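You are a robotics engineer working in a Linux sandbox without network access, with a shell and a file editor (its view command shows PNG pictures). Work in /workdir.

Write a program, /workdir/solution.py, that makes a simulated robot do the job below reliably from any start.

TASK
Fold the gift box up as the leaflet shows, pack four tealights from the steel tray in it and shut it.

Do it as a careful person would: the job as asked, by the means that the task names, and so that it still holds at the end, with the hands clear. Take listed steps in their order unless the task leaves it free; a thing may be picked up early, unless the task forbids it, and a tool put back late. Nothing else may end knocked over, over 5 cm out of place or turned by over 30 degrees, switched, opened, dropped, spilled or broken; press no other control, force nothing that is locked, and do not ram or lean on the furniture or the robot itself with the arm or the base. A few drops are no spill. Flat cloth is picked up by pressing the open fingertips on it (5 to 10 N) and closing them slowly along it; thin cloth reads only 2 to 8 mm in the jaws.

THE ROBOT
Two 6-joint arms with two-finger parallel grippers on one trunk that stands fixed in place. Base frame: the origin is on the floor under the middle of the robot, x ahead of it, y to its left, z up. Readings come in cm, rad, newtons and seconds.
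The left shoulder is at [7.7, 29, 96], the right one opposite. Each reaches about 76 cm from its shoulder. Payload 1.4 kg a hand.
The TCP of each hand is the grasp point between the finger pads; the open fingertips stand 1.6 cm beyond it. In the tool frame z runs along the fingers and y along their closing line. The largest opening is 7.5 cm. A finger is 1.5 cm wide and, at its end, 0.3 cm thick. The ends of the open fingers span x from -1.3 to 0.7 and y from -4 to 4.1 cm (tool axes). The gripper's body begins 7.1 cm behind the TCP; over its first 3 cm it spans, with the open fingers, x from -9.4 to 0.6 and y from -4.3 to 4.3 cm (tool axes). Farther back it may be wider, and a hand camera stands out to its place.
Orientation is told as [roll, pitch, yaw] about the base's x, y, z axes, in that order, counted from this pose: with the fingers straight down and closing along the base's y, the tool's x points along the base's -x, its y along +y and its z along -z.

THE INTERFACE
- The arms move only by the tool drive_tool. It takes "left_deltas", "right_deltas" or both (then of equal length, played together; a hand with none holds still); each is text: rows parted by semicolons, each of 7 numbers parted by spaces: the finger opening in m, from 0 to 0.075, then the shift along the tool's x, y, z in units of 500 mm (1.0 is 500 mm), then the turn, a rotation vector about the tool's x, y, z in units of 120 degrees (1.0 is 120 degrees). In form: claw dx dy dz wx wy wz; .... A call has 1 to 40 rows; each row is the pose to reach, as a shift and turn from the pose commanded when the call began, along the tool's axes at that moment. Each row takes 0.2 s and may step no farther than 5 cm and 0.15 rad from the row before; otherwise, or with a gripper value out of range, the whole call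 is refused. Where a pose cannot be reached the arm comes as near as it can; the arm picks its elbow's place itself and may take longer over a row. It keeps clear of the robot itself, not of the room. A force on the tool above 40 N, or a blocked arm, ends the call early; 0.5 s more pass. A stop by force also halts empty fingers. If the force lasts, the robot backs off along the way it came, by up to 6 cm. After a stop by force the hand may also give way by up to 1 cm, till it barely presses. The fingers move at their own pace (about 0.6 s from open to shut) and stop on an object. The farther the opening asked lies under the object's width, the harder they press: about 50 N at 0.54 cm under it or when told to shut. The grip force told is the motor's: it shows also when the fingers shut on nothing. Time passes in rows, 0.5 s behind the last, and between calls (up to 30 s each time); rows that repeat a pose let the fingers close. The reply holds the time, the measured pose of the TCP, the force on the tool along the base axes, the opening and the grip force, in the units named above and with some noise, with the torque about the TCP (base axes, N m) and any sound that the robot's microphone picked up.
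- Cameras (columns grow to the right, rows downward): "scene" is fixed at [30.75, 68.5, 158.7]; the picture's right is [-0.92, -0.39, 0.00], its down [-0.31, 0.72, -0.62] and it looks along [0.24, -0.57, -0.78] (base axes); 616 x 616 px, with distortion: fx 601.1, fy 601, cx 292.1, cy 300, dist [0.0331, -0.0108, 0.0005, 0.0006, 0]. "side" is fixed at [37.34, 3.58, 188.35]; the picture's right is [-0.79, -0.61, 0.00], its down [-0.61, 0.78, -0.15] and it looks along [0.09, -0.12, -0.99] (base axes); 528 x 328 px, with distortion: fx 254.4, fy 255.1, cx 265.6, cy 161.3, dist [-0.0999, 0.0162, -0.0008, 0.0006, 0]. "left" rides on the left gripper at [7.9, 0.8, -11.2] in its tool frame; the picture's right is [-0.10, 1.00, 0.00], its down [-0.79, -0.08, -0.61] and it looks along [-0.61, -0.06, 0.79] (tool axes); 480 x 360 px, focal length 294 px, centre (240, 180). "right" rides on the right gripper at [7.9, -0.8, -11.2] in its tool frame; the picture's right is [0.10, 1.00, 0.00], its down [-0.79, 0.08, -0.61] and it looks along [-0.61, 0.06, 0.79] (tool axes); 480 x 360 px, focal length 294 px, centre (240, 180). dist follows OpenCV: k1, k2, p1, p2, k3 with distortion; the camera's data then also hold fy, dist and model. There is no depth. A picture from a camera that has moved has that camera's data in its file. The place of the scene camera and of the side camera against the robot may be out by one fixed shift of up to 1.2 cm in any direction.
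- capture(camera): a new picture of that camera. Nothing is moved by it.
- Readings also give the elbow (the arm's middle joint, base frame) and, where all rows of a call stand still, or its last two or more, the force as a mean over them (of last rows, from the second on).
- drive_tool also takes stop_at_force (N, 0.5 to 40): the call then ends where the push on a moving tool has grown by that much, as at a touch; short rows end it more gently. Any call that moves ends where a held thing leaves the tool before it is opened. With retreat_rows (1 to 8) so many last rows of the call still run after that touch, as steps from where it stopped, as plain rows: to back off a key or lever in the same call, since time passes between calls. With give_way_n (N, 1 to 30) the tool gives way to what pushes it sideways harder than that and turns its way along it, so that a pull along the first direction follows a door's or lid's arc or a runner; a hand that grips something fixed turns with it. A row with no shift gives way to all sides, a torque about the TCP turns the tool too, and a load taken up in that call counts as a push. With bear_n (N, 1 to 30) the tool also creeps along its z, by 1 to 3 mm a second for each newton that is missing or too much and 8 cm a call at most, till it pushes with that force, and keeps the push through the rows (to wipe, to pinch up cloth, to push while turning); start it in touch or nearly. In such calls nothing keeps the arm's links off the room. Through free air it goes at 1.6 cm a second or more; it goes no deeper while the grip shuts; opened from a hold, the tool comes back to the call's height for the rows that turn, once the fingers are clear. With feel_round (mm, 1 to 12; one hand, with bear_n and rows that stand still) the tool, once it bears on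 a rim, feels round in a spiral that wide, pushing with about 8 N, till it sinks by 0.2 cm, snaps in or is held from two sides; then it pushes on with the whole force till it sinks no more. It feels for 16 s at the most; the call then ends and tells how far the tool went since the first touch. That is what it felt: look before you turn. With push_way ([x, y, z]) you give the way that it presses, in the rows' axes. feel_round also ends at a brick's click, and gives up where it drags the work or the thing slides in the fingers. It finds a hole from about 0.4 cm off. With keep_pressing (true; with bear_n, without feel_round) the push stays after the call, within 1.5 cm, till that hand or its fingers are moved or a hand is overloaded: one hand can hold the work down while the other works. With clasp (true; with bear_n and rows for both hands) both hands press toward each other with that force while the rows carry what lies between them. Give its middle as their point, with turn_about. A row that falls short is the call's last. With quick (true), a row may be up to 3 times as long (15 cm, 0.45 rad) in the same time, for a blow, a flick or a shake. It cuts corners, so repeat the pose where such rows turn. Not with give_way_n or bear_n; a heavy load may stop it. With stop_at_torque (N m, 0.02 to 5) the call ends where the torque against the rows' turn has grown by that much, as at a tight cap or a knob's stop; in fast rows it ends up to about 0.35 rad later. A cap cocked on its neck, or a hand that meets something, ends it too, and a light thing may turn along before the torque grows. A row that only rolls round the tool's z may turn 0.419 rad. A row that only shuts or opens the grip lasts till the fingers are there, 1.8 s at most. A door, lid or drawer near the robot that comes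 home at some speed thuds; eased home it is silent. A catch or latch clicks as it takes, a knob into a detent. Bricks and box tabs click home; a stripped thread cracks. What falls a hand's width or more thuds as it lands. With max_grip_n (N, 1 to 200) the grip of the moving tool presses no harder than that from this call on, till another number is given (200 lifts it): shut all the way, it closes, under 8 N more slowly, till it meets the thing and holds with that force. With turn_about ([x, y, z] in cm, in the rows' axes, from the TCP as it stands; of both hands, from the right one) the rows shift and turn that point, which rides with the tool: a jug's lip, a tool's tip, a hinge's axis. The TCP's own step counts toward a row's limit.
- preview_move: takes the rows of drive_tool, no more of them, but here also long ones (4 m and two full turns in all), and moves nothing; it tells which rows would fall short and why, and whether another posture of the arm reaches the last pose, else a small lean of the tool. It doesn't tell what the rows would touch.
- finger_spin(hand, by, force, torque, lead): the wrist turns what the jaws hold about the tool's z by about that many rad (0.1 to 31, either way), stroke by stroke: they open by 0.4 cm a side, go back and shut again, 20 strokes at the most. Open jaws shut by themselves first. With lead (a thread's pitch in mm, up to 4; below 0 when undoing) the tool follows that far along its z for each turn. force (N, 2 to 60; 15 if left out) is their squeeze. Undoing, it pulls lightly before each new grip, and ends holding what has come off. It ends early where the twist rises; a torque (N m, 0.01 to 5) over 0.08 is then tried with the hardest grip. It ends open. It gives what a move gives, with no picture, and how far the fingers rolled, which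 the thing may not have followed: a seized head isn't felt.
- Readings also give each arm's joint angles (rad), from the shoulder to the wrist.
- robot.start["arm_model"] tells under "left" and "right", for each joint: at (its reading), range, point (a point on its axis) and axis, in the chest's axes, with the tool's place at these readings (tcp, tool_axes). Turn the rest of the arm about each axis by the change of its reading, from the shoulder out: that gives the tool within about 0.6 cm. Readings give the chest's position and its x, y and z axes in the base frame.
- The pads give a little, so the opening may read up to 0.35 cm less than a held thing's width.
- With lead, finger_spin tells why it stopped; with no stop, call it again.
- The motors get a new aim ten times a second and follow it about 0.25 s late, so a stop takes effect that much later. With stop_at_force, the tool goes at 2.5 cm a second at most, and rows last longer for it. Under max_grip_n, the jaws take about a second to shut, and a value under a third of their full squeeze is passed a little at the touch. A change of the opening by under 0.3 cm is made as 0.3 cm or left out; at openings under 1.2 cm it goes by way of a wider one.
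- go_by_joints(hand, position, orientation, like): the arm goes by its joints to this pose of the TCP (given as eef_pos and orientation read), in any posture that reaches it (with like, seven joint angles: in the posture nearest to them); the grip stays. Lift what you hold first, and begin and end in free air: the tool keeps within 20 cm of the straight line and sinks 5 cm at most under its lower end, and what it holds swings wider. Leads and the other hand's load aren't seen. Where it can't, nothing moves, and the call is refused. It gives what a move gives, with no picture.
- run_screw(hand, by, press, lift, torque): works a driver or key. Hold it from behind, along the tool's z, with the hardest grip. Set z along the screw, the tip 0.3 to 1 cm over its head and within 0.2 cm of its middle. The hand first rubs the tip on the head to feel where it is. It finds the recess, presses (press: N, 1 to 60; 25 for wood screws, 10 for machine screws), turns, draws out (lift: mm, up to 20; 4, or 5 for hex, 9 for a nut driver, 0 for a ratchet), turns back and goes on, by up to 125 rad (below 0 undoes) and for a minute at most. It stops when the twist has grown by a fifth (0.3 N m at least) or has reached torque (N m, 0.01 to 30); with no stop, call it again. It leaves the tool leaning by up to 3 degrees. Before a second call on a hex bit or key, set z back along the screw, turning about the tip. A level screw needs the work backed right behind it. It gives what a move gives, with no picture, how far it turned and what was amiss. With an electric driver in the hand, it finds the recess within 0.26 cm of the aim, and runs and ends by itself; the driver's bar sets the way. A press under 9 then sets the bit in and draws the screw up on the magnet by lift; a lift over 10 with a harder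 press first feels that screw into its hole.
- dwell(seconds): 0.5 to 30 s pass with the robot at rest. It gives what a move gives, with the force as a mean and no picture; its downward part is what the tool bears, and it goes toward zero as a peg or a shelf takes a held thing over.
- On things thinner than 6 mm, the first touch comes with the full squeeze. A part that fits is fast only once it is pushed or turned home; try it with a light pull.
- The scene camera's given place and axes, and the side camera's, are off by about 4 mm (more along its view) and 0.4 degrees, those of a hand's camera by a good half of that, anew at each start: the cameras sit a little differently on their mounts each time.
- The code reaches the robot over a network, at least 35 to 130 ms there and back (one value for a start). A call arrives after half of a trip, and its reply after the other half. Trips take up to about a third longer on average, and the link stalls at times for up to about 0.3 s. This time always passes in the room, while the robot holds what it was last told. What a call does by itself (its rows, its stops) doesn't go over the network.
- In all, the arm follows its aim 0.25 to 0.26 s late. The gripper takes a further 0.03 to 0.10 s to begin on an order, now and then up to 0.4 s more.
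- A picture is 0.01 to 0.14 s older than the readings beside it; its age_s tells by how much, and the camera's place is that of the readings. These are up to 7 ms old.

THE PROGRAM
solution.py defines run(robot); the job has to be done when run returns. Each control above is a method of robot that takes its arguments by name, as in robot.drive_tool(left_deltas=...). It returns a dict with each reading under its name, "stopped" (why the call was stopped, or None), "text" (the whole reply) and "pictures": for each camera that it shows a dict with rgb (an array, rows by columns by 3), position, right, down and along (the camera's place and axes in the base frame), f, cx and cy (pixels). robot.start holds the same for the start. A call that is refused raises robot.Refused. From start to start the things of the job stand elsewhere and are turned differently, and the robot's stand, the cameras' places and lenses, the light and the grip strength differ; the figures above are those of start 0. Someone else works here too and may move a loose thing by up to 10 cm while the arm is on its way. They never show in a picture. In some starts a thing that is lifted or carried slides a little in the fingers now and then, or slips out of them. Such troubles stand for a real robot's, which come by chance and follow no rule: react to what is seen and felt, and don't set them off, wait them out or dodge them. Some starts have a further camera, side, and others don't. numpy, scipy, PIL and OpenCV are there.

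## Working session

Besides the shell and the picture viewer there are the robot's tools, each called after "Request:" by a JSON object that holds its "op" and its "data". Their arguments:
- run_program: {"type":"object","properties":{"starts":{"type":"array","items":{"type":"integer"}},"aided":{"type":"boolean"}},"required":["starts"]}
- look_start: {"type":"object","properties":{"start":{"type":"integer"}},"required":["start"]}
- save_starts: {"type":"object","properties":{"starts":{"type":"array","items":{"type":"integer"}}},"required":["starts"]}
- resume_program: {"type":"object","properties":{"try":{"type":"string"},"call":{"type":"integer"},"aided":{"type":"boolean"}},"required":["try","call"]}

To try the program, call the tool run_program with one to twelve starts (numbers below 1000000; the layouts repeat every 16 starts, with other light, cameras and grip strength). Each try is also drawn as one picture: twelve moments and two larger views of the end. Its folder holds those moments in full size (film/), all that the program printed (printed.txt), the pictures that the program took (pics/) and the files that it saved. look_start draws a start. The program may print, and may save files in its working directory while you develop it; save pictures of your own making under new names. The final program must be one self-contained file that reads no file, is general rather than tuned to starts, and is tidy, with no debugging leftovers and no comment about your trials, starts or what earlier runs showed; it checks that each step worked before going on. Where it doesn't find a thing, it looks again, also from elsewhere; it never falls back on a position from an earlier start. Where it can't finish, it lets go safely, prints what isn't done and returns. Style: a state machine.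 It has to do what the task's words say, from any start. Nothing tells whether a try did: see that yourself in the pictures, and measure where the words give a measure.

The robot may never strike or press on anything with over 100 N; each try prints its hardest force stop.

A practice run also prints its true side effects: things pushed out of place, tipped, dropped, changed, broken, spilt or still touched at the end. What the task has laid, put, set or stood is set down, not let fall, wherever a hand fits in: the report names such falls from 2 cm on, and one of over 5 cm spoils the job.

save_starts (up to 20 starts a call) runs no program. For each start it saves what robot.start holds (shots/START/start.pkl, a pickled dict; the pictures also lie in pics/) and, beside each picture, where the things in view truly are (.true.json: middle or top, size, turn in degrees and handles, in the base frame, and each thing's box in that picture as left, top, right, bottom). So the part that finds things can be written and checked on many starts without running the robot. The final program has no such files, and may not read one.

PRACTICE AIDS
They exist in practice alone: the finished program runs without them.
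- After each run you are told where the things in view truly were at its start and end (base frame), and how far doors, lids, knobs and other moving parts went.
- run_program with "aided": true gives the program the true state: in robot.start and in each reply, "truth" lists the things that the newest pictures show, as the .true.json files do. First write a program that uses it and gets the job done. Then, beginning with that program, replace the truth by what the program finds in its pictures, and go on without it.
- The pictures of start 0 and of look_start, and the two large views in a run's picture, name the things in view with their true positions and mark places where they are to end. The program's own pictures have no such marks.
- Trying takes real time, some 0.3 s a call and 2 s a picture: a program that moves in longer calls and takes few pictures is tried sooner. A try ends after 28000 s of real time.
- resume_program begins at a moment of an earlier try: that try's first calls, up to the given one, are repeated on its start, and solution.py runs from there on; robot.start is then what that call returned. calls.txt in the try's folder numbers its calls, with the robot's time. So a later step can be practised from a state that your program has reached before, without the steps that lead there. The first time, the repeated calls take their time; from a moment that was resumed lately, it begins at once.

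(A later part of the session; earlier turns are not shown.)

```bash
cd /workdir && cat src/g_packing.py src/h_job.py
```

```text
    # -- the lid

    def back_angles(self):
        angles = self.belief.angles
        return angles["back"], angles["lid"]

    def expect_back(self, *pairs):
        self.belief.guesses = [{"back": back, "lid": lid} for back, lid in pairs]
        self.belief.expect_shift(0.6, 2)

    def lid_section(self, hand):
        return Section(self.arms[hand], "back", samples=[(-8, 0), (-8, 30), (3, 30)])

    def stop_front(self, hand):
        """Stand shut fingers before the front wall, so that the box cannot slide that way."""
        cut = Section(self.arms[hand], "front", samples=[(0, 18), (0, 35)])
        self.approach(hand, cut.stop((-3, 12), 10).tip, 0)
        self.look(hand)
        self.move(hand, cut.stop((-2.5, 8), 35), cut.stop((-2, 3), 35), cut.stop((-0.6, 3), 35, speed=1))
        self.holding.add(hand)
        return cut

    def lift_by_wing(self, hand):
        """Lift the lid by a wing, so that its end stays off the table."""
        belief = self.belief
        cut = min((Section(self.arms[hand], hinge, 24, [(0, 0)]) for hinge in ("wing+", "wing-")),
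                  key=lambda cut: cut.awkwardness)

        def stop(lift, gap=0):
            wing = panel_poses(belief.box, {**belief.angles, "back": 0.8 * lift, "lid": 0.2 * lift})[cut.hinge]
            point = apply(wing, (side_of(cut.hinge) * (PANELS["wing+"].pivot[0] + 1.9), 24, CARD / 2))
            upright = cut.stop((0, 0), 90 - belief.angles[cut.hinge]).tip[:3, :3]
            return Stop(pose(rotation(belief.box[:3, 0] * np.radians(0.67 * lift)) @ upright, point), gap, speed=2)

        self.approach(hand, backed_off(stop(0), 9).tip, 4)
        self.look(hand)
        self.expect_back((12, 0), (0, 0), (25, 3))
        self.move(hand, backed_off(stop(0, 4), 7), backed_off(stop(0, 4), 4), stop(0, 4))
        self.settle(hand)
        self.grip(hand, 0, 12)
        self.move(hand, *[stop(lift) for lift in (10, 20, 30, 40)])
        self.move(hand, stop(52), stop(65))
        self.wait(2)
        self.move(hand, *[stop(lift) for lift in (52, 40, 28)])
        self.grip(hand, 4, 12)
        self.move(hand, backed_off(stop(28, 4), 6))
        self.approach(hand, self.lid_section(hand).stop((-19, 19), 10).tip, 7.5)
        self.look(hand)

    def sweep_lid(self, hand):
        """Slide a finger under the lid's end and sweep the back wall upright."""
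        cut = self.lid_section(hand)
        self.approach(hand, cut.stop((-19, 19), 10).tip, 7.5)
        self.look(hand)
        back, lid = self.back_angles()
        x, z = on_lid(back, lid, LID)
        low = max(0.5, z - 2.5)
        self.expect_back((45, 10), (back, lid), (30, 5), (55, 20), (60, 40))
        self.move(hand, *[cut.stop(point, 50, OUTER, 7.5, speed=speed) for point, speed in (
            ((x - 4, z + 7), 3), ((x - 2.5, low), 1.5), ((x + 2, low), 1.5))])
        way = ((back + 10, 8, 50, 14.3), (max(back + 15, 35), 11, 50, 14), (55, 12, 50, 13.8),
               (75, 14, 48, 13.5), (88, 24, 45, 13.2), (90, 36, 42, 13))
        self.move(hand, *[cut.stop(on_lid(b, l, along), lean, OUTER, 7.5, 0.5 * heading(b + l + 90), 2)
                          for b, l, lean, along in way])
        self.wait(1.5)
        self.move(hand, cut.stop(on_lid(80, 22, 13), 45, OUTER, 7.5, speed=2),
                  cut.stop(on_lid(55, 15, 13.5), 48, OUTER, 7.5, speed=2),
                  cut.stop(on_lid(55, 15, 13.5) + [-11, 2], 50, OUTER, 7.5))
        self.look(hand)

    def close_lid(self, hand, front):
        """One hand, astride the back corner, brings the lid down. The other, which waits in the
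        section `front`, folds the flap in and stays at the rim as a shoehorn for it."""
        belief, helper, cut = self.belief, front.arm.hand, self.lid_section(hand)

        def astride(back, lid, push=0.0, speed=1.5, off=0.0):
            lean = np.interp(back + lid, (65, 90, 120, 157, 180), (50, 42, 38, 34, 14))
            inward = heading(back + lid + 90)
            off += CARD / 2 + 0.35 * max(0, inward @ [cos(lean), sin(lean)])
            point = on_lid(back, lid, np.interp(back + lid, (157, 180), (6.3, 6.9)), off)
            return cut.stop(point, lean, INNER, 7.5, push * inward, speed)

        def at_flap(lid, flap, offset, push=0.0, speed=1.2):
            x, z = on_panels([90, lid, flap], [WALL, LID, FLAP], 0)
            return front.stop(np.array([2 * HALF_LENGTH - x, z]) - offset, 18, force=(push, 0), speed=speed)

        def at_rim(x, z, push=0.0):
            return front.stop((x, z), 22, force=(push, 0), speed=0.8)

        back, lid = self.back_angles()
        upright = max(lid + 10, 25)
        self.parked.discard(hand)
        self.move(hand, cut.stop((-24, 14), 45, gap=7.5))
        self.expect_back((50, 50), (45, 15), (65, 55), (55, 30), (90, 90), (80, 75))
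        self.move(hand, astride(back, lid, speed=2.5, off=3), astride(back, lid, off=0.5),
                  astride((back + 90) / 2, (lid + upright) / 2, 1), astride(90, upright, 1))
        self.move(hand, *[astride(90, fold, 2) for fold in np.linspace(upright, 67, 4)[1:]])
        self.settle(hand)
        self.move(helper, front.stop((-3, 3), 35), front.stop((-4, 8.5), 18))
        self.settle(helper)
        belief.guesses = [{"lid": fold} for fold in (64, 54, 74)]
        belief.expect_angle("back", 90, 1)
        belief.loosen(3, "flap")
        self.look(helper)
        lid, flap = belief.angles["lid"], belief.angles["flap"]
        self.expect_back((90, 92), (50, 55), (80, 75), (65, 55), (90, 80), (45, 25))
        belief.expect_angle("flap", 70, 12)
        self.move(helper, at_flap(lid, flap, (1.3, 1.1)), at_flap(lid, flap, (0.3, 1.0), 1),
                  *[at_flap(lid, fold, (0.3, 1.0), 3) for fold in np.linspace(flap, 100, 4)[1:]])
        self.move_both({hand: [astride(90, 72, 4, 0.5)], helper: [at_flap(69, 103, (0.3, 1.0), 4, 0.8)]})
        self.move_both({hand: [astride(90, 79, 6, 0.5)], helper: [at_rim(1.3, 5.0, 4)]})
        self.move(hand, astride(90, 88, 13, 0.5))
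        self.wait(1)
        self.move_both({hand: [astride(90, 90, 10, 0.5)], helper: [at_rim(0.4, 6.0), at_rim(-2.5, 6.2)]})
        self.wait(1.5)
        self.move(hand, astride(90, 90), astride(90, 90, off=2.5),
                  cut.stop((-3, 14), 25, gap=7.5), cut.stop((-16, 22), 15, gap=7.5))
        self.move(helper, front.stop((-5, 12), 18))
        self.holding.discard(helper)
        self.look(helper)

    def push_box(self, hand, distance):
        """Push the shut box to the robot's left, with two fingers on its wall."""
        belief = self.belief

        def stop(travel, height, speed=2.5):
            yaw = azimuth(belief.box[:3, 1] * np.sign(belief.box[1, 1]))
            point = belief.box[:3, 3] + rz(yaw) @ [travel - HALF_LENGTH - 1.3, 0, height]
            return Stop(pose(attitude(yaw, 25), point), 7.5, speed=speed)

        self.approach(hand, stop(-3, 13).tip, 7.5)
        self.look(hand)
        goal = shift(*(stop(distance, 0).tip - stop(0, 0).tip)[:2, 3]) @ belief.box
        self.move(hand, stop(-2, 9), stop(-2, 2.8), stop(distance, 2.8, 1), stop(distance - 2, 2.8),
                  stop(distance - 3, 13))
        belief.expect_box(goal, 1.0, 4)
        self.look(hand)

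    # -- the tray and the tealights

    def tealights(self, view, height=None):
        self.belief.see_fingertips(view)
        height = self.belief.table + WAX if height is None else height
        return view.find_tealights(self.belief.camera(view)[0], height)

    def locate_tray(self, hand, near):
        """Look at the tray from above, if need be from several sides."""
        arm = self.arms[hand]
        for aside in ((0, 0, 0), (0, 8, 0), (0, -8, 0), (-7, 0, 0)):
            self.approach(hand, arm.viewpoint(near + aside, 40), 0)
            view = self.view(hand)
            self.belief.see_fingertips(view)
            middle = find_tray(view, self.belief.camera(view)[0], near, self.belief.table)
            if middle is not None:
                return middle
        raise Failed("the tray is not to be seen")

    def slide_tray(self, hand, middle, goal):
        """Press shut fingers on the tray's middle and draw it along."""
        arm, belief = self.arms[hand], self.belief
        turn = arm.reaching(max(middle, goal, key=arm.radius))[:3, :3]
        for _ in range(3):
            self.move(hand, Stop(pose(turn, middle) @ shift(1, 0, -13), 0))
            view = self.view(hand)
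            seen = find_tray(view, belief.camera(view)[0], middle, belief.table)
            if seen is None:
                raise Failed("the tray is not where it was")
            moved, middle = np.linalg.norm(seen - middle) > 3, seen
            if not moved:
                break
        self.move(hand, Stop(pose(turn, middle) @ shift(z=-3.5)))
        self.settle(hand)
        along = (goal - middle) / np.linalg.norm(goal - middle)
        self.move(hand, Stop(pose(turn, middle), speed=1), Stop(pose(turn, middle), force=(0, 0, -7)))
        self.move(hand, Stop(pose(turn, goal), force=3 * along + (0, 0, -7), speed=1.5))
        self.move(hand, Stop(arm.tip), Stop(arm.tip @ shift(z=-12)))
        return middle

    def holds_tealight(self, hand):
        arm = self.arms[hand]
        return arm.gap == 0 and 1.5 < arm.opening < 5.6 and arm.squeeze > 3

    def over(self, hand, point, height, gap, speed=2.5):
        return Stop(self.arms[hand].reaching(np.r_[point[:2], self.belief.table + height]), gap, speed=speed)

    def take_tealight(self, hand, light):
        for _ in range(3):
            self.move(hand, backed_off(self.over(hand, light, 1, 7), 11, 3.5))
            seen = self.tealights(self.view(hand))
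            if not seen:
                raise Failed("the tealight is not where it was")
            nearest = min(seen, key=lambda point: np.linalg.norm(point - light))
            moved, light = np.linalg.norm(nearest - light) > 2.5, nearest
            if not moved:
                break
        self.move(hand, backed_off(self.over(hand, light, 1, 7), 2.8), self.over(hand, light, 0.8, 7, 1.2))
        self.settle(hand)
        self.grip(hand, 0, 12)
        if not self.holds_tealight(hand):
            raise Failed("the fingers have missed the tealight")

    def set_tealight(self, hand, place):
        """Carry the tealight just over the walls and stand it at a place on the box's floor."""
        arm, belief, height = self.arms[hand], self.belief, 8.0
        self.move(hand, self.over(hand, arm.tip[:3, 3], height, 0),
                  self.over(hand, apply(belief.box, place), height, 0, 3), through=False)
        view = self.look(hand)
        offsets = [point - arm.tip[:3, 3] for point in self.tealights(view, arm.tip[2, 3] + 1.3)]
        offset = min(offsets + [np.full(3, 9.0)], key=np.linalg.norm)
        point = apply(belief.box, place) - offset * (np.linalg.norm(offset[:2]) < 2)
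        self.move(hand, self.over(hand, point, 6.8, 0), self.over(hand, point, 3.4, 0), through=False)
        self.settle(hand)
        self.move(hand, self.over(hand, point, 0.55, 0, 1), through=False)
        if arm.tip[2, 3] > belief.table + 2.6:
            raise Failed("something is under the tealight")
        self.grip(hand, 6.2)
        self.move(hand, self.over(hand, point, 11, 6.2))


# ---------------------------------------------------------------- the state machine

SIDES, WINGS = ("side+", "side-"), ("wing+", "wing-")
PLACES = [np.array([x, y, WAX]) for y in (-2.7, 3.5) for x in (-3.1, 3.1)]  # in the box's frame
TRAY_RADIUS = np.hypot(*TRAY_SIZE) / 2
VISITS = 12  # of one state, before the job is given up


class Job(Hands):
    """Each state is a method that does what the belief shows to be lacking, and returns the next."""

    def __init__(self, robot):
        super().__init__(robot)
        self.goal = self.front_hand = self.lid_hand = None
        self.tray = self.tray_home = self.place = self.front_stop = None

    # -- helpers

    def survey(self, turn):
        """Look over the table with all cameras until two of them agree on the box."""
        belief = self.belief
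        for x, y in ((42, 22), (46, 36), (36, 16)):
            for hand, sign in zip(HANDS, (1, -1)):
                self.rise(hand)
                self.parked.discard(hand)
                self.swing(hand, self.arms[hand].viewpoint(np.array([x, sign * y, belief.table]), 45))
            views = [self.view(name) for name in (*self.fixed_cameras, *HANDS)]
            belief.expect_box(belief.search(views, 36, turn), 1.5, 3)
            if sum(belief.see(view) for view in views) >= 2:
                return views
        raise Lost("the box is not to be seen")

    def recover(self, trouble):
        for hand in HANDS:
            if not self.holds_tealight(hand):
                self.let_go(hand)
        self.belief.expect_shift(0.6, 2)
        place, self.work_place = self.work_place, None
        try:
            if isinstance(trouble, Lost):
                self.survey(32)
            if place is not None and not self.box_is_at(place):
                self.carry(place)
        finally:
            self.work_place = place

    def raise_side(self, hinges, hands):
        cut = min((Section(self.arms[hand], hinge, along) for hand in hands for hinge in hinges
                   for along in (-4, 0, 4)), key=lambda cut: cut.awkwardness + 0.05 * abs(cut.along))
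        self.fold_up(cut, WALL, 80, end=156, foot=5.2)

    def hold_for_front(self):
        if self.lid_hand not in self.holding:
            arm = self.arms[self.front_hand]
            cut = Section(arm, "front")
            busy = [self.ear_stop(arm, "front ear" + tag, fold) for tag in "+-" for fold in (0, 90, 150)]
            busy += [cut.stop((-6, 3), -30), cut.stop((0, 1.5)), self.sweep_stop(cut, 83, 113)]
            self.hold_floor(self.lid_hand, [stop.tip for stop in busy])

    def lights_in_box(self):
        """The tealights that show when the right hand looks into the box, in the box's frame."""
        self.approach("right", self.arms["right"].viewpoint(self.belief.box[:3, 3], 35), 7)
        view = self.look("right")
        return [apply(inverse(self.belief.box), point) for point in self.tealights(view)]

    def spare_tealight(self):
        """One that stands outside the box: in the tray, or wherever it has got to."""
        box = self.belief.box
        for point in (self.tray, self.tray + (0, 12, 0), (self.tray + box[:3, 3]) / 2, box[:3, 3] - (0, 10, 0),
                      self.tray - (10, 0, 0), self.tray + (8, 0, 0)):
            self.approach("right", self.arms["right"].viewpoint(point, 36), 7)
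            lights = [light for light in self.tealights(self.view("right"))
                      if np.abs(apply(inverse(box), light)[:2]).max() > HALF_LENGTH]
            if lights:
                return min(lights, key=self.arms["right"].radius)
        raise Failed("no more tealights are to be seen")

    def lid_is_shut(self):
        back, lid = self.back_angles()
        return back > 80 and back + lid > 173

    # -- states

    def find_things(self):
        belief = self.belief
        views = self.survey(180)
        lights = [light for view in views for light in view.find_tealights(belief.camera(view)[0], belief.table + WAX)]
        self.tray = np.median(lights, 0) if lights else belief.box[:3, 3] * (1, 0, 1) - (0, 22, 0)
        # The box is worked on between the arms, its lid to one side, no farther out than the blank lay.
        lid_right = belief.box[1, 1] < 0
        self.front_hand, self.lid_hand = HANDS if lid_right else HANDS[::-1]
        farthest = max(apply(belief.box, panel.corners)[:, 0].max() for panel in PANELS.values())
        self.goal = pose(rz(180 * lid_right), (min(41, farthest - 11.7), 4.5 if lid_right else -4.5, belief.table))
        return self.move_tray_aside

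    def move_tray_aside(self):
        self.tray = self.locate_tray("right", self.tray)
        if self.tray[1] < -42.5:
            return self.raise_first_side
        aside = np.array([np.clip(self.tray[0], 34, 45), -45, self.tray[2]])
        start = self.slide_tray("right", self.tray, aside)
        self.tray = aside
        if self.tray_home is None:
            self.tray_home = start
        return self.move_tray_aside

    def raise_first_side(self):
        angles = self.belief.angles
        self.raise_side([hinge for hinge in SIDES if angles[hinge] > 8] or SIDES, HANDS)
        return self.bring_box

    def bring_box(self):
        if not self.box_is_at(self.goal):
            self.carry(self.goal)
            return self.bring_box
        self.work_place = self.goal
        return self.raise_second_side

    def raise_second_side(self):
        for hinge in SIDES:
            if self.belief.angles[hinge] < 77:
                self.raise_side([hinge], [self.front_hand])
        return self.fold_front_ears

    def fold_front_ears(self):
        self.hold_for_front()
        for tag in "+-":
            if self.belief.angles["front ear" + tag] < 70:
                self.fold_ear(self.front_hand, "front ear" + tag, 70)
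        for hinge in SIDES:
            if self.belief.angles[hinge] < 78:
                self.right_wall(self.front_hand, hinge)
                return self.fold_front_ears
        return self.raise_front_wall

    def raise_front_wall(self):
        if self.front_angles()[0] > 25:
            return self.roll_front_wall
        self.hold_for_front()
        self.sweep_front(self.front_hand)
        return self.raise_front_wall

    def roll_front_wall(self):
        front, roll = self.front_angles()
        if front > 82 and roll > 165:
            return self.fold_back_ears
        self.hold_for_front()
        self.tuck_front(self.front_hand)
        return self.roll_front_wall

    def fold_back_ears(self):
        self.holding.discard(self.lid_hand)
        self.hold_front(self.front_hand)
        for tag in "+-":
            if self.belief.angles["back ear" + tag] < 76:
                self.fold_ear(self.lid_hand, "back ear" + tag, 76)
        self.let_go(self.front_hand)
        return self.raise_wings

    def raise_wings(self):
        for hinge in WINGS:
            if self.belief.angles[hinge] < 86:
                self.fold_up(Section(self.arms[self.lid_hand], hinge, 22.5), WING, 86, end=160, seconds=4)
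        return self.raise_flap

    def raise_flap(self):
        # Only the spring of this crease keeps the lid shut, so it is not laid over.
        self.fold_up(Section(self.arms[self.lid_hand], "flap"), FLAP, 44)
        return self.pack

    def pack(self):
        if not self.holds_tealight("right"):
            lights = [p for p in self.lights_in_box() if np.abs(p[:2]).max() < HALF_LENGTH]
            if len(lights) >= 4:
                return self.raise_lid
            rooms = [min([np.linalg.norm(p - place) for p in lights] + [5.6]) for place in PLACES]
            self.place = PLACES[int(np.argmax(rooms))]
            self.take_tealight("right", self.spare_tealight())
        self.set_tealight("right", self.place)
        return self.pack

    def raise_lid(self):
        back, lid = self.back_angles()
        if back > 33:
            return self.shut_lid
        if self.front_hand not in self.holding:
            self.front_stop = self.stop_front(self.front_hand)
        if on_lid(back, lid, LID)[1] < 1.5:
            self.lift_by_wing(self.lid_hand)
        else:
            self.sweep_lid(self.lid_hand)
        return self.raise_lid

    def shut_lid(self):
        if self.lid_is_shut():
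            return self.make_room
        if self.front_hand not in self.holding:
            self.front_stop = self.stop_front(self.front_hand)
            self.approach(self.lid_hand, self.lid_section(self.lid_hand).stop((-21, 22), 15).tip, 7.5)
            self.look(self.lid_hand)
        self.close_lid(self.lid_hand, self.front_stop)
        return self.shut_lid

    def make_room(self):
        self.work_place = None
        if self.tray_home is None:
            return self.check
        lack = self.tray_home[1] + TRAY_RADIUS + HALF_LENGTH - self.belief.box[1, 3]
        if lack < 0:
            return self.return_tray
        self.push_box("right", lack + 2)
        return self.make_room

    def return_tray(self):
        self.tray = self.locate_tray("right", self.tray)
        if np.linalg.norm(self.tray - self.tray_home) < 2.5:
            return self.check
        self.slide_tray("right", self.tray, self.tray_home)
        self.tray = self.tray_home
        return self.return_tray

    def check(self):
        for hand in HANDS:
            self.park(hand)
        return None


def run(robot):
    job = Job(robot)
    state, trouble, visits = job.find_things, None, Counter()
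    while state is not None:
        visits[state] += 1
        if visits[state] > VISITS:
            print(f"Not done: {state.__name__.replace('_', ' ')} and what follows ({trouble}).")
            return
        try:
            if trouble is not None:
                job.recover(trouble)
            state, trouble = state(), None
        except (Failed, robot.Refused) as error:
            trouble = error
    print("Done.")
```

```bash
cd /workdir && cat src/d_belief.py
```

```text
# ---------------------------------------------------------------- belief

WORKSPACE = (45, 10, 74)  # the middle of the search, at the usual height of a table


class Belief:
    """An iterated Kalman filter over the box's place, its creases, the table's height,
    and the errors of the joint readings and of the cameras' mounts."""

    PLACE, TABLE, ANGLES, JITTER = slice(0, 3), 3, slice(4, 18), slice(18, 24)
    OFFSETS = {"left": slice(24, 30), "right": slice(30, 36)}
    MOUNTS = {"left": slice(36, 42), "right": slice(42, 48),
              "scene": slice(48, 54), "side": slice(54, 60)}
    JITTER_SPREAD = [0.1] * 3 + [0.004] * 3

    def __init__(self, chains):
        self.chains = chains
        self.guesses = [{}]  # sets of angles that the last deed may have left, the likeliest first
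        self.x = np.zeros(60)
        self.x[:4] = WORKSPACE[0], WORKSPACE[1], 0, WORKSPACE[2]
        spread = np.zeros(60)
        spread[self.PLACE], spread[self.TABLE] = [2, 2, 0.05], 2.0
        spread[self.ANGLES], spread[self.JITTER] = 0.002, self.JITTER_SPREAD
        for hand in HANDS:
            spread[self.OFFSETS[hand]] = np.radians([1.0, 2.0, 2.5, 3.5, 2.0, 2.5])
            spread[self.MOUNTS[hand]] = [0.2, 0.2, 0.3] + [0.005] * 3
        for name in ("scene", "side"):
            spread[self.MOUNTS[name]] = [0.8, 0.8, 1.0] + [0.007] * 3
        self.cov = np.diag(spread ** 2)

    # -- what is believed

    @property
    def table(self):
        return self.x[self.TABLE]

    @property
    def box(self):
        return pose(rotation([0, 0, self.x[2]]), [self.x[0], self.x[1], self.table])

    @property
    def angles(self):
        return dict(zip(HINGES, np.degrees(self.x[self.ANGLES])))

    def poses(self):
        return panel_poses(self.box, self.angles)

    def doubt(self, hinge):
        i = self.ANGLES.start + HINGES.index(hinge)
        return np.degrees(np.sqrt(self.cov[i, i]))

    def offsets(self, hand):
        return self.x[self.OFFSETS[hand]]

    def camera(self, view):
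        """The camera's pose, and how each unknown would move it."""
        twists = np.zeros((len(self.x), 6))
        mount, jitter = self.x[self.MOUNTS[view.name]], self.x[self.JITTER]
        camera = view.told @ pose(rotation(mount[3:]), mount[:3])
        if view.name in HANDS:
            chain, q = self.chains[view.name], view.joints[view.name]
            tip, points, axes = chain.forward(q + self.offsets(view.name))
            camera = tip @ pose(rotation(jitter[3:]), jitter[:3]) @ inverse(chain.tip(q)) @ camera
            twists[self.OFFSETS[view.name]] = np.c_[np.cross(points, axes), axes]
            twists[self.JITTER] = twists_at(tip[:3, :3], tip[:3, 3])
        twists[self.MOUNTS[view.name]] = twists_at(camera[:3, :3], camera[:3, 3])
        return camera, twists

    # -- what is expected after a deed

    def reset(self, index, value, spread):
        self.x[index] = value
        self.cov[index, :] = self.cov[:, index] = 0
        index = np.arange(len(self.x))[index]
        self.cov[index, index] = np.square(spread)

    def expect_angle(self, hinge, degrees, spread):
        self.reset(self.ANGLES.start + HINGES.index(hinge), np.radians(degrees), np.radians(spread))

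    def expect_fold(self, hinge, *likely):
        self.guesses = [{hinge: degrees} for degrees in (*likely, 0, 25, 50, 75, 100)]
        self.expect_shift(0.6, 2)

    def loosen(self, degrees, *hinges):
        for hinge in hinges:
            i = self.ANGLES.start + HINGES.index(hinge)
            self.cov[i, i] += np.radians(degrees) ** 2

    def expect_shift(self, spread, degrees):
        self.cov[:3, :3] += np.diag([spread, spread, np.radians(degrees)]) ** 2

    def expect_box(self, box, spread, degrees):
        self.x[self.PLACE] = box[0, 3], box[1, 3], np.arctan2(box[1, 0], box[0, 0])
        self.expect_shift(spread, degrees)

    # -- what is measured

    def measure(self, jacobian, residual, noise):
        jacobian = np.atleast_2d(jacobian)
        total = jacobian @ self.cov @ jacobian.T + noise ** 2 * np.eye(len(jacobian))
        gain = np.linalg.solve(total, jacobian @ self.cov).T
        self.x += gain @ np.atleast_1d(residual)
        self.cov -= gain @ jacobian @ self.cov
        self.cov = (self.cov + self.cov.T) / 2

    def see_fingertips(self, view):
        """The hand's own fingertips show how its camera sits."""
        half = view.gaps[view.name] / 2
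        for y in ([0.0] if half < 0.05 else [-half - 0.17, half + 0.17] if half > 2 else []):
            tip = self.chains[view.name].tip(view.joints[view.name])
            corner = apply(tip, [0.62, y, -0.1])
            mount = self.x[self.MOUNTS[view.name]]

            def pixel(m):
                return view.project(view.told @ pose(rotation(m[3:]), m[:3]), corner)

            found = view.find_fingertip(pixel(mount))
            if found is not None:
                jacobian = np.zeros((2, len(self.x)))
                jacobian[:, self.MOUNTS[view.name]] = np.transpose(
                    [(pixel(mount + 1e-3 * e) - pixel(mount)) / 1e-3 for e in np.eye(6)])
                self.measure(jacobian, found - pixel(mount), 1.5)

    def hidden(self, view, camera, points):
        """Which points lie behind an arm that does not carry the camera."""
        hidden = np.zeros(points.shape[:-1], bool)
        sight = points - camera[:3, 3]
        for hand in HANDS:
            if hand == view.name:
                continue
            centres, radii = arm_spheres(self.chains[hand], view.joints[hand] + self.offsets(hand))
            centres = centres - camera[:3, 3]
            for centre, radius in zip(centres, radii):
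                share = np.clip((sight @ centre) / (sight ** 2).sum(-1), 0, 1)
                hidden |= ((sight * share[..., None] - centre) ** 2).sum(-1) < radius ** 2
        return hidden

    def edge_rows(self, view):
        """The edges that should show, with how each unknown would move them in the picture."""
        camera, camera_twists = self.camera(view)
        poses = self.poses()
        edges = view.card_edges(camera, poses)
        clear = ~self.hidden(view, camera, edges[0])
        points, pixels, normals, index, kinds, scales = (a[clear] for a in edges)
        slope = np.stack([((view.project(camera, points + 0.01 * e) - pixels) * normals).sum(1)
                          for e in np.eye(3)], 1) / 0.01
        lever = np.c_[slope, np.cross(points, slope)]
        jacobian = -lever @ camera_twists.T
        jacobian[:, :4] = lever @ twists_at(np.eye(3), self.box[:3, 3])[[0, 1, 5, 2]].T
        axes = np.array([poses[h][:3, :3] @ PANELS[h].axis for h in HINGES])
        pivots = np.array([apply(poses[h], PANELS[h].pivot) for h in HINGES])
        jacobian[:, self.ANGLES] = lever @ np.c_[np.cross(pivots, axes), axes].T * MOVES_WITH[index]
        noise = np.hypot(1.0, 0.15 * scales) * np.choose(kinds, (1, 1.5, 1, 1.5))
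        return (pixels, normals, kinds, scales), index, jacobian, noise

    def fit(self, view):
        """Fit the card's edges in a picture. Returns, per panel, the edge points that agree
        with the fit and those that a right fit would find."""
        self.reset(self.JITTER, 0, self.JITTER_SPREAD)
        prior, information, cov = self.x.copy(), np.linalg.inv(self.cov), self.cov
        for widest in (45, 32, 22, 15, 10, 7, 5, 4):
            edges, index, jacobian, noise = self.edge_rows(view)
            if len(index) < 6:
                self.x = prior
                return np.zeros((2, len(NAMES)))
            doubt = np.sqrt(((jacobian @ self.cov) * jacobian).sum(1))
            reach = int(np.clip(3 * np.percentile(doubt, 90), 4, widest))
            offsets, found = view.find_edges(*edges, reach)
            found &= np.abs(offsets) < 3 * doubt + 3
            width = np.minimum(3 * doubt + 3, reach)
            step = np.zeros(len(prior))
            for share in (1, 0.6, 0.4, 0.3):
                miss = offsets - jacobian @ step
                weight = (found / (1 + (miss / (share * width)) ** 2) ** 2
                          / np.maximum(noise, width / 3) ** 2)
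                cov = np.linalg.inv(information + jacobian.T @ (jacobian * weight[:, None]))
                step = cov @ (jacobian.T @ (weight * offsets) - information @ (self.x - prior))
            self.x += step
        self.cov = (cov + cov.T) / 2
        agree = found & (np.abs(offsets - jacobian @ step) < 0.6 * noise + 0.6)
        return (np.bincount(index, agree, len(NAMES)),
                np.bincount(index, np.choose(edges[2], (0.85, 0.35, 0.85, 0.5)), len(NAMES)))

    def search(self, views, reach, turn):
        """Where the box's silhouette fits the pictures best, within that reach and turn."""
        box, poses, pairs = self.box, self.poses(), []
        grid = level_grid(box[:2, 3], 40 + reach, self.table)
        for view in views:
            camera = self.camera(view)[0]
            tones, shown = view.chart(camera, grid)
            shown[shown] = ~self.hidden(view, camera, grid[shown])
            pale = tones[..., 2] > view.card[2] - 0.4
            chart = np.where(view.is_card(tones), 1.0, -1.0 * pale) * shown
            rays = [apply(poses[name], panel.corners) - camera[:3, 3] for name, panel in PANELS.items()]
            inside = stencil([camera[:2, 3] - box[:2, 3] + ray[:, :2] * (self.table - camera[2, 3])
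                              / np.minimum(ray[:, 2:], -1) for ray in rays], 40)
            around = cv2.dilate(inside, np.ones((13, 13), np.uint8)) - inside
            pairs.append((chart, inside - 2 * around))
        offset, turned, _ = best_match(pairs, np.arange(-turn, turn + 1, 4))
        return pose(rz(turned) @ box[:3, :3], box[:3, 3] + [*offset, 0])

    def see(self, view):
        """Take in a picture, fitting it from one guess after the other until one convinces.
        Returns whether the box was recognised; if not, the picture changes nothing."""
        if view.name in HANDS:
            self.see_fingertips(view)
        prior, fits = (self.x, self.cov), []
        for moved, guess in product((False, True), self.guesses):
            self.x, self.cov = prior[0].copy(), prior[1].copy()
            for hinge, degrees in guess.items():
                self.expect_angle(hinge, degrees, 8)
            if moved:
                self.expect_box(self.search([view], 14, 28), 1.0, 3)
            agree, due = self.fit(view)
            doubtful = MOVES_WITH[:, [HINGES.index(hinge) for hinge in guess]].any(1)
            share = agree.sum() / max(due.sum(), 25)
            fits.append((agree.sum() - 0.6 * due.sum() - 8 * moved, share, self.x, self.cov))
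            if share > 0.85 and agree[doubtful].sum() >= 0.8 * due[doubtful].sum():
                break
        _, share, self.x, self.cov = max(fits, key=lambda fit: fit[0])
        if share < 0.6:
            self.x, self.cov = prior
        elif all(self.doubt(hinge) < 6 for hinge in list(self.guesses[0])[:1]):
            self.guesses = [{}]
        return share >= 0.6


# Spheres that cover the hand: x, y, z from the fingertips, and a radius.
HAND_SPHERES = np.array([
    (-0.5, 0, -1, 1.3), (-1.5, 0, -3.5, 2.5), (-2, 0, -7, 3.5), (-6.5, 0, -7, 3.5),
    (-2, 3, -9, 3), (-2, -3, -9, 3), (-7, 3, -9, 3), (-7, -3, -9, 3),
    (-4.4, 0, -13, 3.5), (-4.4, 0, -17, 3.8), (2, 0, -12.8, 1.2), (5, 0, -12.8, 1.2),
    (7.9, 0, -12.8, 2.2)])


def arm_spheres(chain, q):
    tip, points, _ = chain.forward(q)
    links = [a + (b - a) * share for a, b in zip(points[1:4], points[2:5])
             for share in np.linspace(0, 1, 6)]
    return (np.vstack([apply(tip, HAND_SPHERES[:, :3]), links]),
            np.r_[HAND_SPHERES[:, 3], np.full(len(links), 4.5)])
```

```bash
cd /workdir && cat dev.py mock.py
```

```text
"""Development wrapper (not part of the solution)."""
import glob, pickle, os, sys, time, traceback
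SRC=''.join(open(f).read() for f in sorted(glob.glob('/workdir/src/*.py')))
START=int(os.getcwd().split('start')[-1]) if 'start' in os.getcwd() else -1
ALL=os.path.abspath('all.py') if START>=0 else '/workdir/v/all.py'
open(ALL,'w').write(SRC)
exec(compile(SRC,ALL,'exec'),globals())
np.set_printoptions(linewidth=220,suppress=True,precision=2)
TRUE={'front wall':'front','wall top':'rim','inner wall':'inner','back wall':'back','lid':'lid','lid flap':'flap','right side':'side+','left side':'side-','right front ear':'front ear+','left front ear':'front ear-','right back ear':'back ear+','left back ear':'back ear-','right lid wing':'wing+','left lid wing':'wing-'}
def short(n): return n.replace('front ear','fe').replace('back ear','be').replace('side','s').replace('wing','w').replace('front','fr').replace('inner','in').replace('back','bk').replace('flap','fl')
def where(k=3):
    st=[f.name for f in traceback.extract_stack() if f.filename==ALL and f.name not in('run','call','play','move','move_both','trace','steps','view')]
    return '/'.join(st[-k:])
class Enough(BaseException): pass
class Spy:
    """Wraps the robot: counts calls, keeps the truth."""
    def __init__(s,robot,n=0):
        s.r=robot; s.start=robot.start; s.Refused=robot.Refused; s.n=n; s.truth={}; s.lights=[]; s.last=robot.start; s.job=None; s.before={}
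        s.trace=open('trace.txt','w',buffering=1); s.note(robot.start); s.picture=None
    def note(s,r):
        if 't' in r: s.last=r
        for t in r.get('truth') or []: s.truth[t['name']]=dict(t,n=s.n)
        if r.get('truth'): s.lights=[t for t in r['truth'] if t['name']=='tealight']
        txt=[l for l in r.get('text','').split('\n') if l.strip() and not l.startswith(('t:','left_','right_','chest','truth')) and 'so far' not in l and 'picture' not in l and 'joints allow' not in l and l.strip()!='taken']
        if txt or r.get('stopped'): print('   [%d] %s !!'%(s.n,where(2)),[t[:170].replace('; the commanded pose is now the measured one','') for t in txt] or r.get('stopped'))
    def __getattr__(s,k):
        def f(**a):
            s.n+=1; r=getattr(s.r,k)(**a); s.note(r)
            if k=='capture': s.picture=r['pictures'][a['camera']]
            elif s.job is not None:
                line='[%d] %.0f %s'%(s.n,s.last['t'],where(2))+('' if k=='drive_tool' else ' '+k[:5]); I=inverse(s.job.belief.box); g=lambda v:','.join('%.1f'%x for x in v)
                for h in HANDS:
                    if h+'_deltas' in a or a.get('hand')==h:
                        arm=s.job.arms[h]; arm.read(r); p=(I@arm.tip)[:3,3]; d=(I@arm.aimed_tip)[:3,3]
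                        line+=' %s %s err %s g%.1f N%.0f'%(h[0],g(p),g(p-d),arm.opening,arm.squeeze)
                now=s.now(); ch=' '.join('%s=%.0f'%(short(h),v) for h,v in now.items() if abs(v-s.before.get(h,0))>0.9); s.before.update({h:v for h,v in now.items() if abs(v-s.before.get(h,0))>0.9})
                print(line,'|',ch,'|',s.box(),file=s.trace)
            return r
        return f
    def now(s): return {TRUE[n[9:]]:t['now'] for n,t in sorted(s.truth.items()) if 'now' in t and n[9:] in TRUE}
    def fresh(s,h): return any(TRUE.get(n[9:])==h and t['n']==s.n for n,t in s.truth.items())
    def box(s):
        b=s.truth.get('gift box'); return '' if not b else '%.1f %.1f %.0f'%(*b['centre'][:2],b['yaw'])+(' tilt %s'%b['tilt'] if b['tilt'] else '')
def draw(belief,view,k=1):
    im=cv2.resize(view.rgb[:,:,::-1],None,fx=k,fy=k,interpolation=cv2.INTER_CUBIC).copy()
    e,idx,_,noise=belief.edge_rows(view)
    if len(idx):
        off,ok=view.find_edges(*e,4); ok&=np.abs(off)<0.6*noise+0.6
        for a,c,o in zip(e[0],e[2],ok): cv2.circle(im,tuple(((a+.5)*k*8).astype(int)-4),9,[(0,160,0),(255,0,0),(0,255,255),(255,255,0)][c] if o else (0,0,255),-1,cv2.LINE_AA,3)
    return im
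def compare(b,now,box,said=None,fresh=lambda h:True):
    out=''
    if box: out='box %.1f %.1f %.0f z%.1f |'%(*(b.x[:2]-box['centre'][:2]),wrap(np.degrees(b.x[2])-box['yaw']),b.table-74)
    for h,a in b.angles.items():
        t=now.get(h); bad=t is not None and fresh(h) and abs(a-t)>(6 if h not in('rim','inner') else 15)
        if (bad or abs(a-(said or {}).get(h,0))>4):
            out+=' %s=%.0f~%.0f'%(short(h),a,b.doubt(h))+('' if t is None else '(%.0f%s)'%(t,'' if fresh(h) else '?'))+'*'*int(bad)
            if said is not None: said[h]=a
    return out
_see,_fit,_view=Belief.see,Belief.fit,Body.view
SAID={}; SPY=None; FITS=[]
def fit(self,view):
    r=_fit(self,view); FITS.append((r[0].sum(),r[1].sum())); return r
def see(self,view):
    if SPY is None: return _see(self,view)
    os.makedirs('looks',exist_ok=True); FITS.clear(); spy=SPY; n=view.n
    pickle.dump(dict(name=view.name,picture=view.picture,joints=view.joints,gaps=view.gaps,belief={k:v for k,v in self.__dict__.items()},now=view.now,fresh=view.fresh,box=spy.truth.get('gift box'),where=where(4),lights=spy.lights),open('looks/%03d.pkl'%n,'wb'))
    t=time.process_time(); ok=_see(self,view); best=max(FITS,key=lambda f:f[0]-.6*f[1])
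    cv2.imwrite('looks/%03d.jpg'%n,draw(self,view))
    print('[%d] %s %s %d/%d x%d%s'%(n,where(2).replace('/look',''),view.name[0:2],*best,len(FITS),'' if ok else ' LOST'),compare(self,view.now,spy.truth.get('gift box'),SAID,lambda h:h in view.fresh))
    return ok
def view(self,name):
    v=_view(self,name); v.n=SPY.n; v.picture=SPY.picture; v.now=SPY.now(); v.fresh=[h for h in HINGES if SPY.fresh(h)]; return v
Belief.see,Belief.fit,Body.view=see,fit,view
_tray=find_tray
def find_tray(view,camera,near,table):
    m=_tray(view,camera,near,table); t=SPY.truth.get('steel tray') if SPY else None
    if SPY:
        os.makedirs('looks',exist_ok=True); pickle.dump(dict(name=view.name,picture=view.picture,camera=camera,near=near,table=table,tray=t),open('looks/tray%03d.pkl'%view.n,'wb'))
        print('[%d] tray'%SPY.n,None if m is None else m[:2],'true',t and (t['centre'][:2],t['yaw']))
    return m
_lights=Hands.tealights
def tealights(self,view,height=None):
    L=_lights(self,view,height); T=[np.array(t['centre']) for t in SPY.lights]
    os.makedirs('looks',exist_ok=True); pickle.dump(dict(name=view.name,picture=view.picture,camera=self.belief.camera(view)[0],height=height,table=self.belief.table,lights=SPY.lights),open('looks/lights%03d.pkl'%view.n,'wb'))
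    print('[%d] %s lights %d/%d'%(SPY.n,where(1),len(L),len(T)),*['%.1f,%.1f'%tuple(min((p-t for t in T),key=lambda d:np.linalg.norm(d[:2]))[:2]) for p in L if T]); return L
Hands.tealights=tealights
def checkpoint(job,name):
    r=job.robot; job.robot=None; os.makedirs('cp',exist_ok=True)
    pickle.dump((job,name,r.n,r.truth),open('cp/%03d_%s.pkl'%(r.n,name),'wb')); job.robot=r
def restore(path,robot):
    global SPY
    job,name,n,truth=pickle.load(open(path,'rb')); SPY=job.robot=Spy(robot,n); SPY.truth={**truth,**SPY.truth}; SPY.job=job
    for k,v in Job(SPY).__dict__.items(): job.__dict__.setdefault(k,v)
    return job,name
def drive(job,state,until=None,troubles=3,limit=2500,repeats=4):
    """The solution's own loop, with a log."""
    spy=job.robot; trouble=None; visits=Counter(); t0=time.time()
    try:
        while state is not None and state.__name__!=until:
            name=state.__name__; visits[name]+=1
            if visits[name]>repeats+5*(name=='pack') or spy.last['t']>limit: print('ENOUGH in',name); break
            try:
                if trouble is not None: job.recover(trouble)
                checkpoint(job,name); print('== %s (call %d, t %.0f, real %.0f)'%(name,spy.n,spy.last['t'],time.time()-t0))
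                state,trouble=state(),None
            except (Failed,spy.Refused) as e:
                trouble=e; troubles-=1; print('TROUBLE',type(e).__name__,e,'in','/'.join(f.name for f in traceback.extract_tb(e.__traceback__)[1:4]))
                if troubles<0: break
        if state is not None and trouble is None: checkpoint(job,state.__name__)
    except Exception: traceback.print_exc(file=sys.stdout)
    print('END',state and state.__name__,'call',spy.n,'t %.0f real %.0f'%(spy.last['t'],time.time()-t0),' '.join('%s=%.0f'%(short(h),v) for h,v in spy.now().items()),'|',spy.box())
def begin(robot):
    global SPY
    SPY=Spy(robot); job=SPY.job=Job(SPY); return job
if START>=0: sys.stdout=open('log.txt','w',buffering=1)
"""Kinematic mock: catches exceptions, shortfalls and clearances."""
import glob,pickle,json,time,sys,traceback
exec(compile(''.join(open(f).read() for f in sorted(glob.glob('/workdir/src/*.py'))),'/workdir/v/mock_all.py','exec'))
open('/workdir/v/mock_all.py','w').write(''.join(open(f).read() for f in sorted(glob.glob('/workdir/src/*.py'))))
np.set_printoptions(linewidth=200,suppress=True,precision=1)
from collections import defaultdict
def where():
    st=[f.name for f in traceback.extract_stack() if f.filename.endswith('mock_all.py') and f.name not in('run','call','play','move','move_both','trace','steps','<dictcomp>','<listcomp>')]
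    return '/'.join(st[:3])
class Fake:
    class Refused(Exception): pass
    def __init__(s,k):
        s.start=pickle.load(open(f'shots/{k}/start.pkl','rb')); st=s.start
        chest=pose(np.array(st['chest axes']).T,st['chest position'])
        s.ch={h:Chain(st['arm_model'][h],chest) for h in HANDS}
        s.q={h:np.array(st[h+'_joint angles'])[JOINTS] for h in HANDS}; s.gap={h:7.5 for h in HANDS}
        s.cmd={h:s.ch[h].tip(s.q[h]) for h in HANDS}; s.n=0; s.t=0; s.pics=0; s.worst=defaultdict(dict); s.time=Counter()
        s.tr={}
        for f in glob.glob(f'shots/{k}/pics/*.true.json'):
            for t in json.load(open(f))['things']: s.tr[t['name']]=t
    def note(s,kind,v,lim,sign=1):
        if sign*v>sign*lim:
            w=where(); s.worst[w][kind]=sign*max(sign*v,sign*s.worst[w].get(kind,v))
    def reply(s):
        s.n+=1; r={'stopped':None,'text':''}
        for h in HANDS:
            q=s.job.arms[h].aim if hasattr(s,'job') else s.q[h]
            r[h+'_joint angles']=np.insert(q,2,0).tolist(); r[h+'_finger_gap']=s.gap[h]; r[h+'_grip_force']=10
        return r
    def check(s):
        sp={h:arm_spheres(s.ch[h],s.q[h]) for h in HANDS}
        s.note('arms',clearance(sp['left'],sp['right']),1.5,-1)
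        for h in HANDS:
            c,r=sp[h]; c=c[:13]; r=r[:13]
            d=np.linalg.norm(np.maximum(0,np.maximum([-20,-36,87]-c,c-[14.5,36,93])),axis=1)-r
            s.note('chest',d.min(),1.5,-1)
    def drive_tool(s,**a):
        rows={h:[np.array(r.split(),float) for r in a[h+'_deltas'].split(';')] for h in HANDS if h+'_deltas' in a}
        org={h:s.cmd[h]@inverse(TIP) for h in rows}; n=len(next(iter(rows.values()))); assert n<=40
        for i in range(n):
            for h in rows:
                r=rows[h][i]; m=org[h]@pose(rotation(r[4:]*np.radians(120)),r[1:4]*50)@TIP
                d,an=apart(m@inverse(TIP),s.cmd[h]@inverse(TIP)); assert d<5 and an<.15,(d,an)
                s.cmd[h]=m; s.q[h]=s.ch[h].solve(m,s.q[h],*s.ch[h].limits.T); d,an=apart(m,s.ch[h].tip(s.q[h])); s.note('cmdshort',d+10*an,0.3)
                s.gap[h]=r[0]*100
                if 'tealight' in where() and s.gap[h]<1: s.gap[h]=4.7
            s.check()
        dt=0.2*n+0.65; s.t+=dt; s.time[where().split('/')[0]]+=dt
        return s.reply()
    def go_by_joints(s,hand,position,orientation,like):
        q0=s.q[hand]; q1=np.array(like)[JOINTS]; be=s.job.belief
        for u in np.linspace(0,1,8):
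            s.q[hand]=q0+u*(q1-q0); s.check()
            c,r=arm_spheres(s.ch[hand],s.q[hand]); card=np.vstack([apply(m,PANELS[n].samples) for n,m in be.poses().items()])
            s.note('swingcard',clearance((c,r),(card,0)),1.0,-1)
        s.cmd[hand]=s.ch[hand].tip(q1); s.job.arms[hand].aim=q1
        dt=1+np.abs(q1-q0).max()/0.7; s.t+=dt; s.time[where().split('/')[0]]+=dt
        return s.reply()
    def dwell(s,seconds): s.t+=seconds; s.time[where().split('/')[0]]+=seconds; return s.reply()
    def capture(s,camera): s.n+=1; s.pics+=1; return {'pictures':{camera:s.start['pictures'][camera]}}
_steps=Arm.steps
def steps(self,stops):
    out=_steps(self,stops); q=self.aim
    for st in stops:
        q=self.solve(st.tip,q); d,an=apart(st.tip,self.chain.tip(q)); F.note('short_cm',d,0.3); F.note('short_deg',np.degrees(an),4)
    return out
Arm.steps=steps
def see(self,view):
    for h,a in self.guesses[0].items(): self.expect_angle(h,a+(12 if h=='front' and a==47 else 0)*0,1)
    self.guesses=[{}]; return True
Belief.see=see; Belief.see_fingertips=lambda s,v:None
Belief.search=lambda s,v,r,t: pose(rz(F.tr['gift box']['yaw']),[*F.tr['gift box']['centre'][:2],74])
class V:
    def __init__(s,name,*a): s.name=name
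    def find_tealights(s,cam,h):
        if h>78: return []
        return [p for p in F.lights]
View=V; Belief.camera=lambda s,v:(np.eye(4),None)
find_tray=lambda *a:F.tray.copy()
_slide=Hands.slide_tray
def slide(s,hand,middle,goal):
    r=_slide(s,hand,middle,goal); F.lights=[p+goal-F.tray if np.linalg.norm(p-F.tray)<10 else p for p in F.lights]; F.tray=goal.copy(); return r
Hands.slide_tray=slide
_set=Hands.set_tealight
def sett(s,hand,place):
    _set(s,hand,place); F.lights.pop(int(np.argmin([s.arms['right'].radius(p)+99*(np.linalg.norm(p-F.tray)>10) for p in F.lights]))); F.lights.append(apply(s.belief.box,place))
Hands.set_tealight=sett
_pinch=Hands.pinch
_init=Job.__init__
def init(s,r): _init(s,r); F.job=s
Job.__init__=init
Hands.pinch=lambda s,*a,**k:(_pinch(s,*a,**k),True)[1]
_rec=Job.recover
def rec(s,t): print('   trouble',t); _rec(s,t)
Job.recover=rec
_play=Body.play
def play(s,rows,*a,**k):
    _play(s,rows,*a,**k)
    if where().endswith('pinch'):
        for h in rows: s.arms[h].opening=min(7.5,s.arms[h].opening+2)
Body.play=play
TR=[(49,-22),(42.6,-14),(35.5,-32.5),(38.8,-24.4),(35.7,-35.3),(36.9,-13.6),(46.7,-8.1),(52,-29),(48.9,-22.2),(56,-29),(42.9,-30.3),(35,-13.3),(53,-12),(49.6,-8.4),(41.9,-10.8),(52.1,-15.3)]
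for k in map(int,sys.argv[1:]):
    F=Fake(k); g=F.tr.get('steel tray',dict(centre=TR[k],yaw=20)); F.tray=np.array([*g['centre'][:2],74.4]); F.lights=[F.tray+rz(g['yaw'])@[a*4.2,b*4.4,1.7] for a in(1,-1) for b in(1,-1)]
    t=time.time(); run(F)
    print('== layout',k,'calls',F.n,'pics',F.pics,'robot s %.0f'%F.t,'cpu %.0f'%(time.time()-t),'goal',F.job.goal[:2,3])
    for w,d in F.worst.items(): print('    ',w,{a:round(float(b),1) for a,b in d.items()})
print({k:int(v) for k,v in F.time.items()})
```

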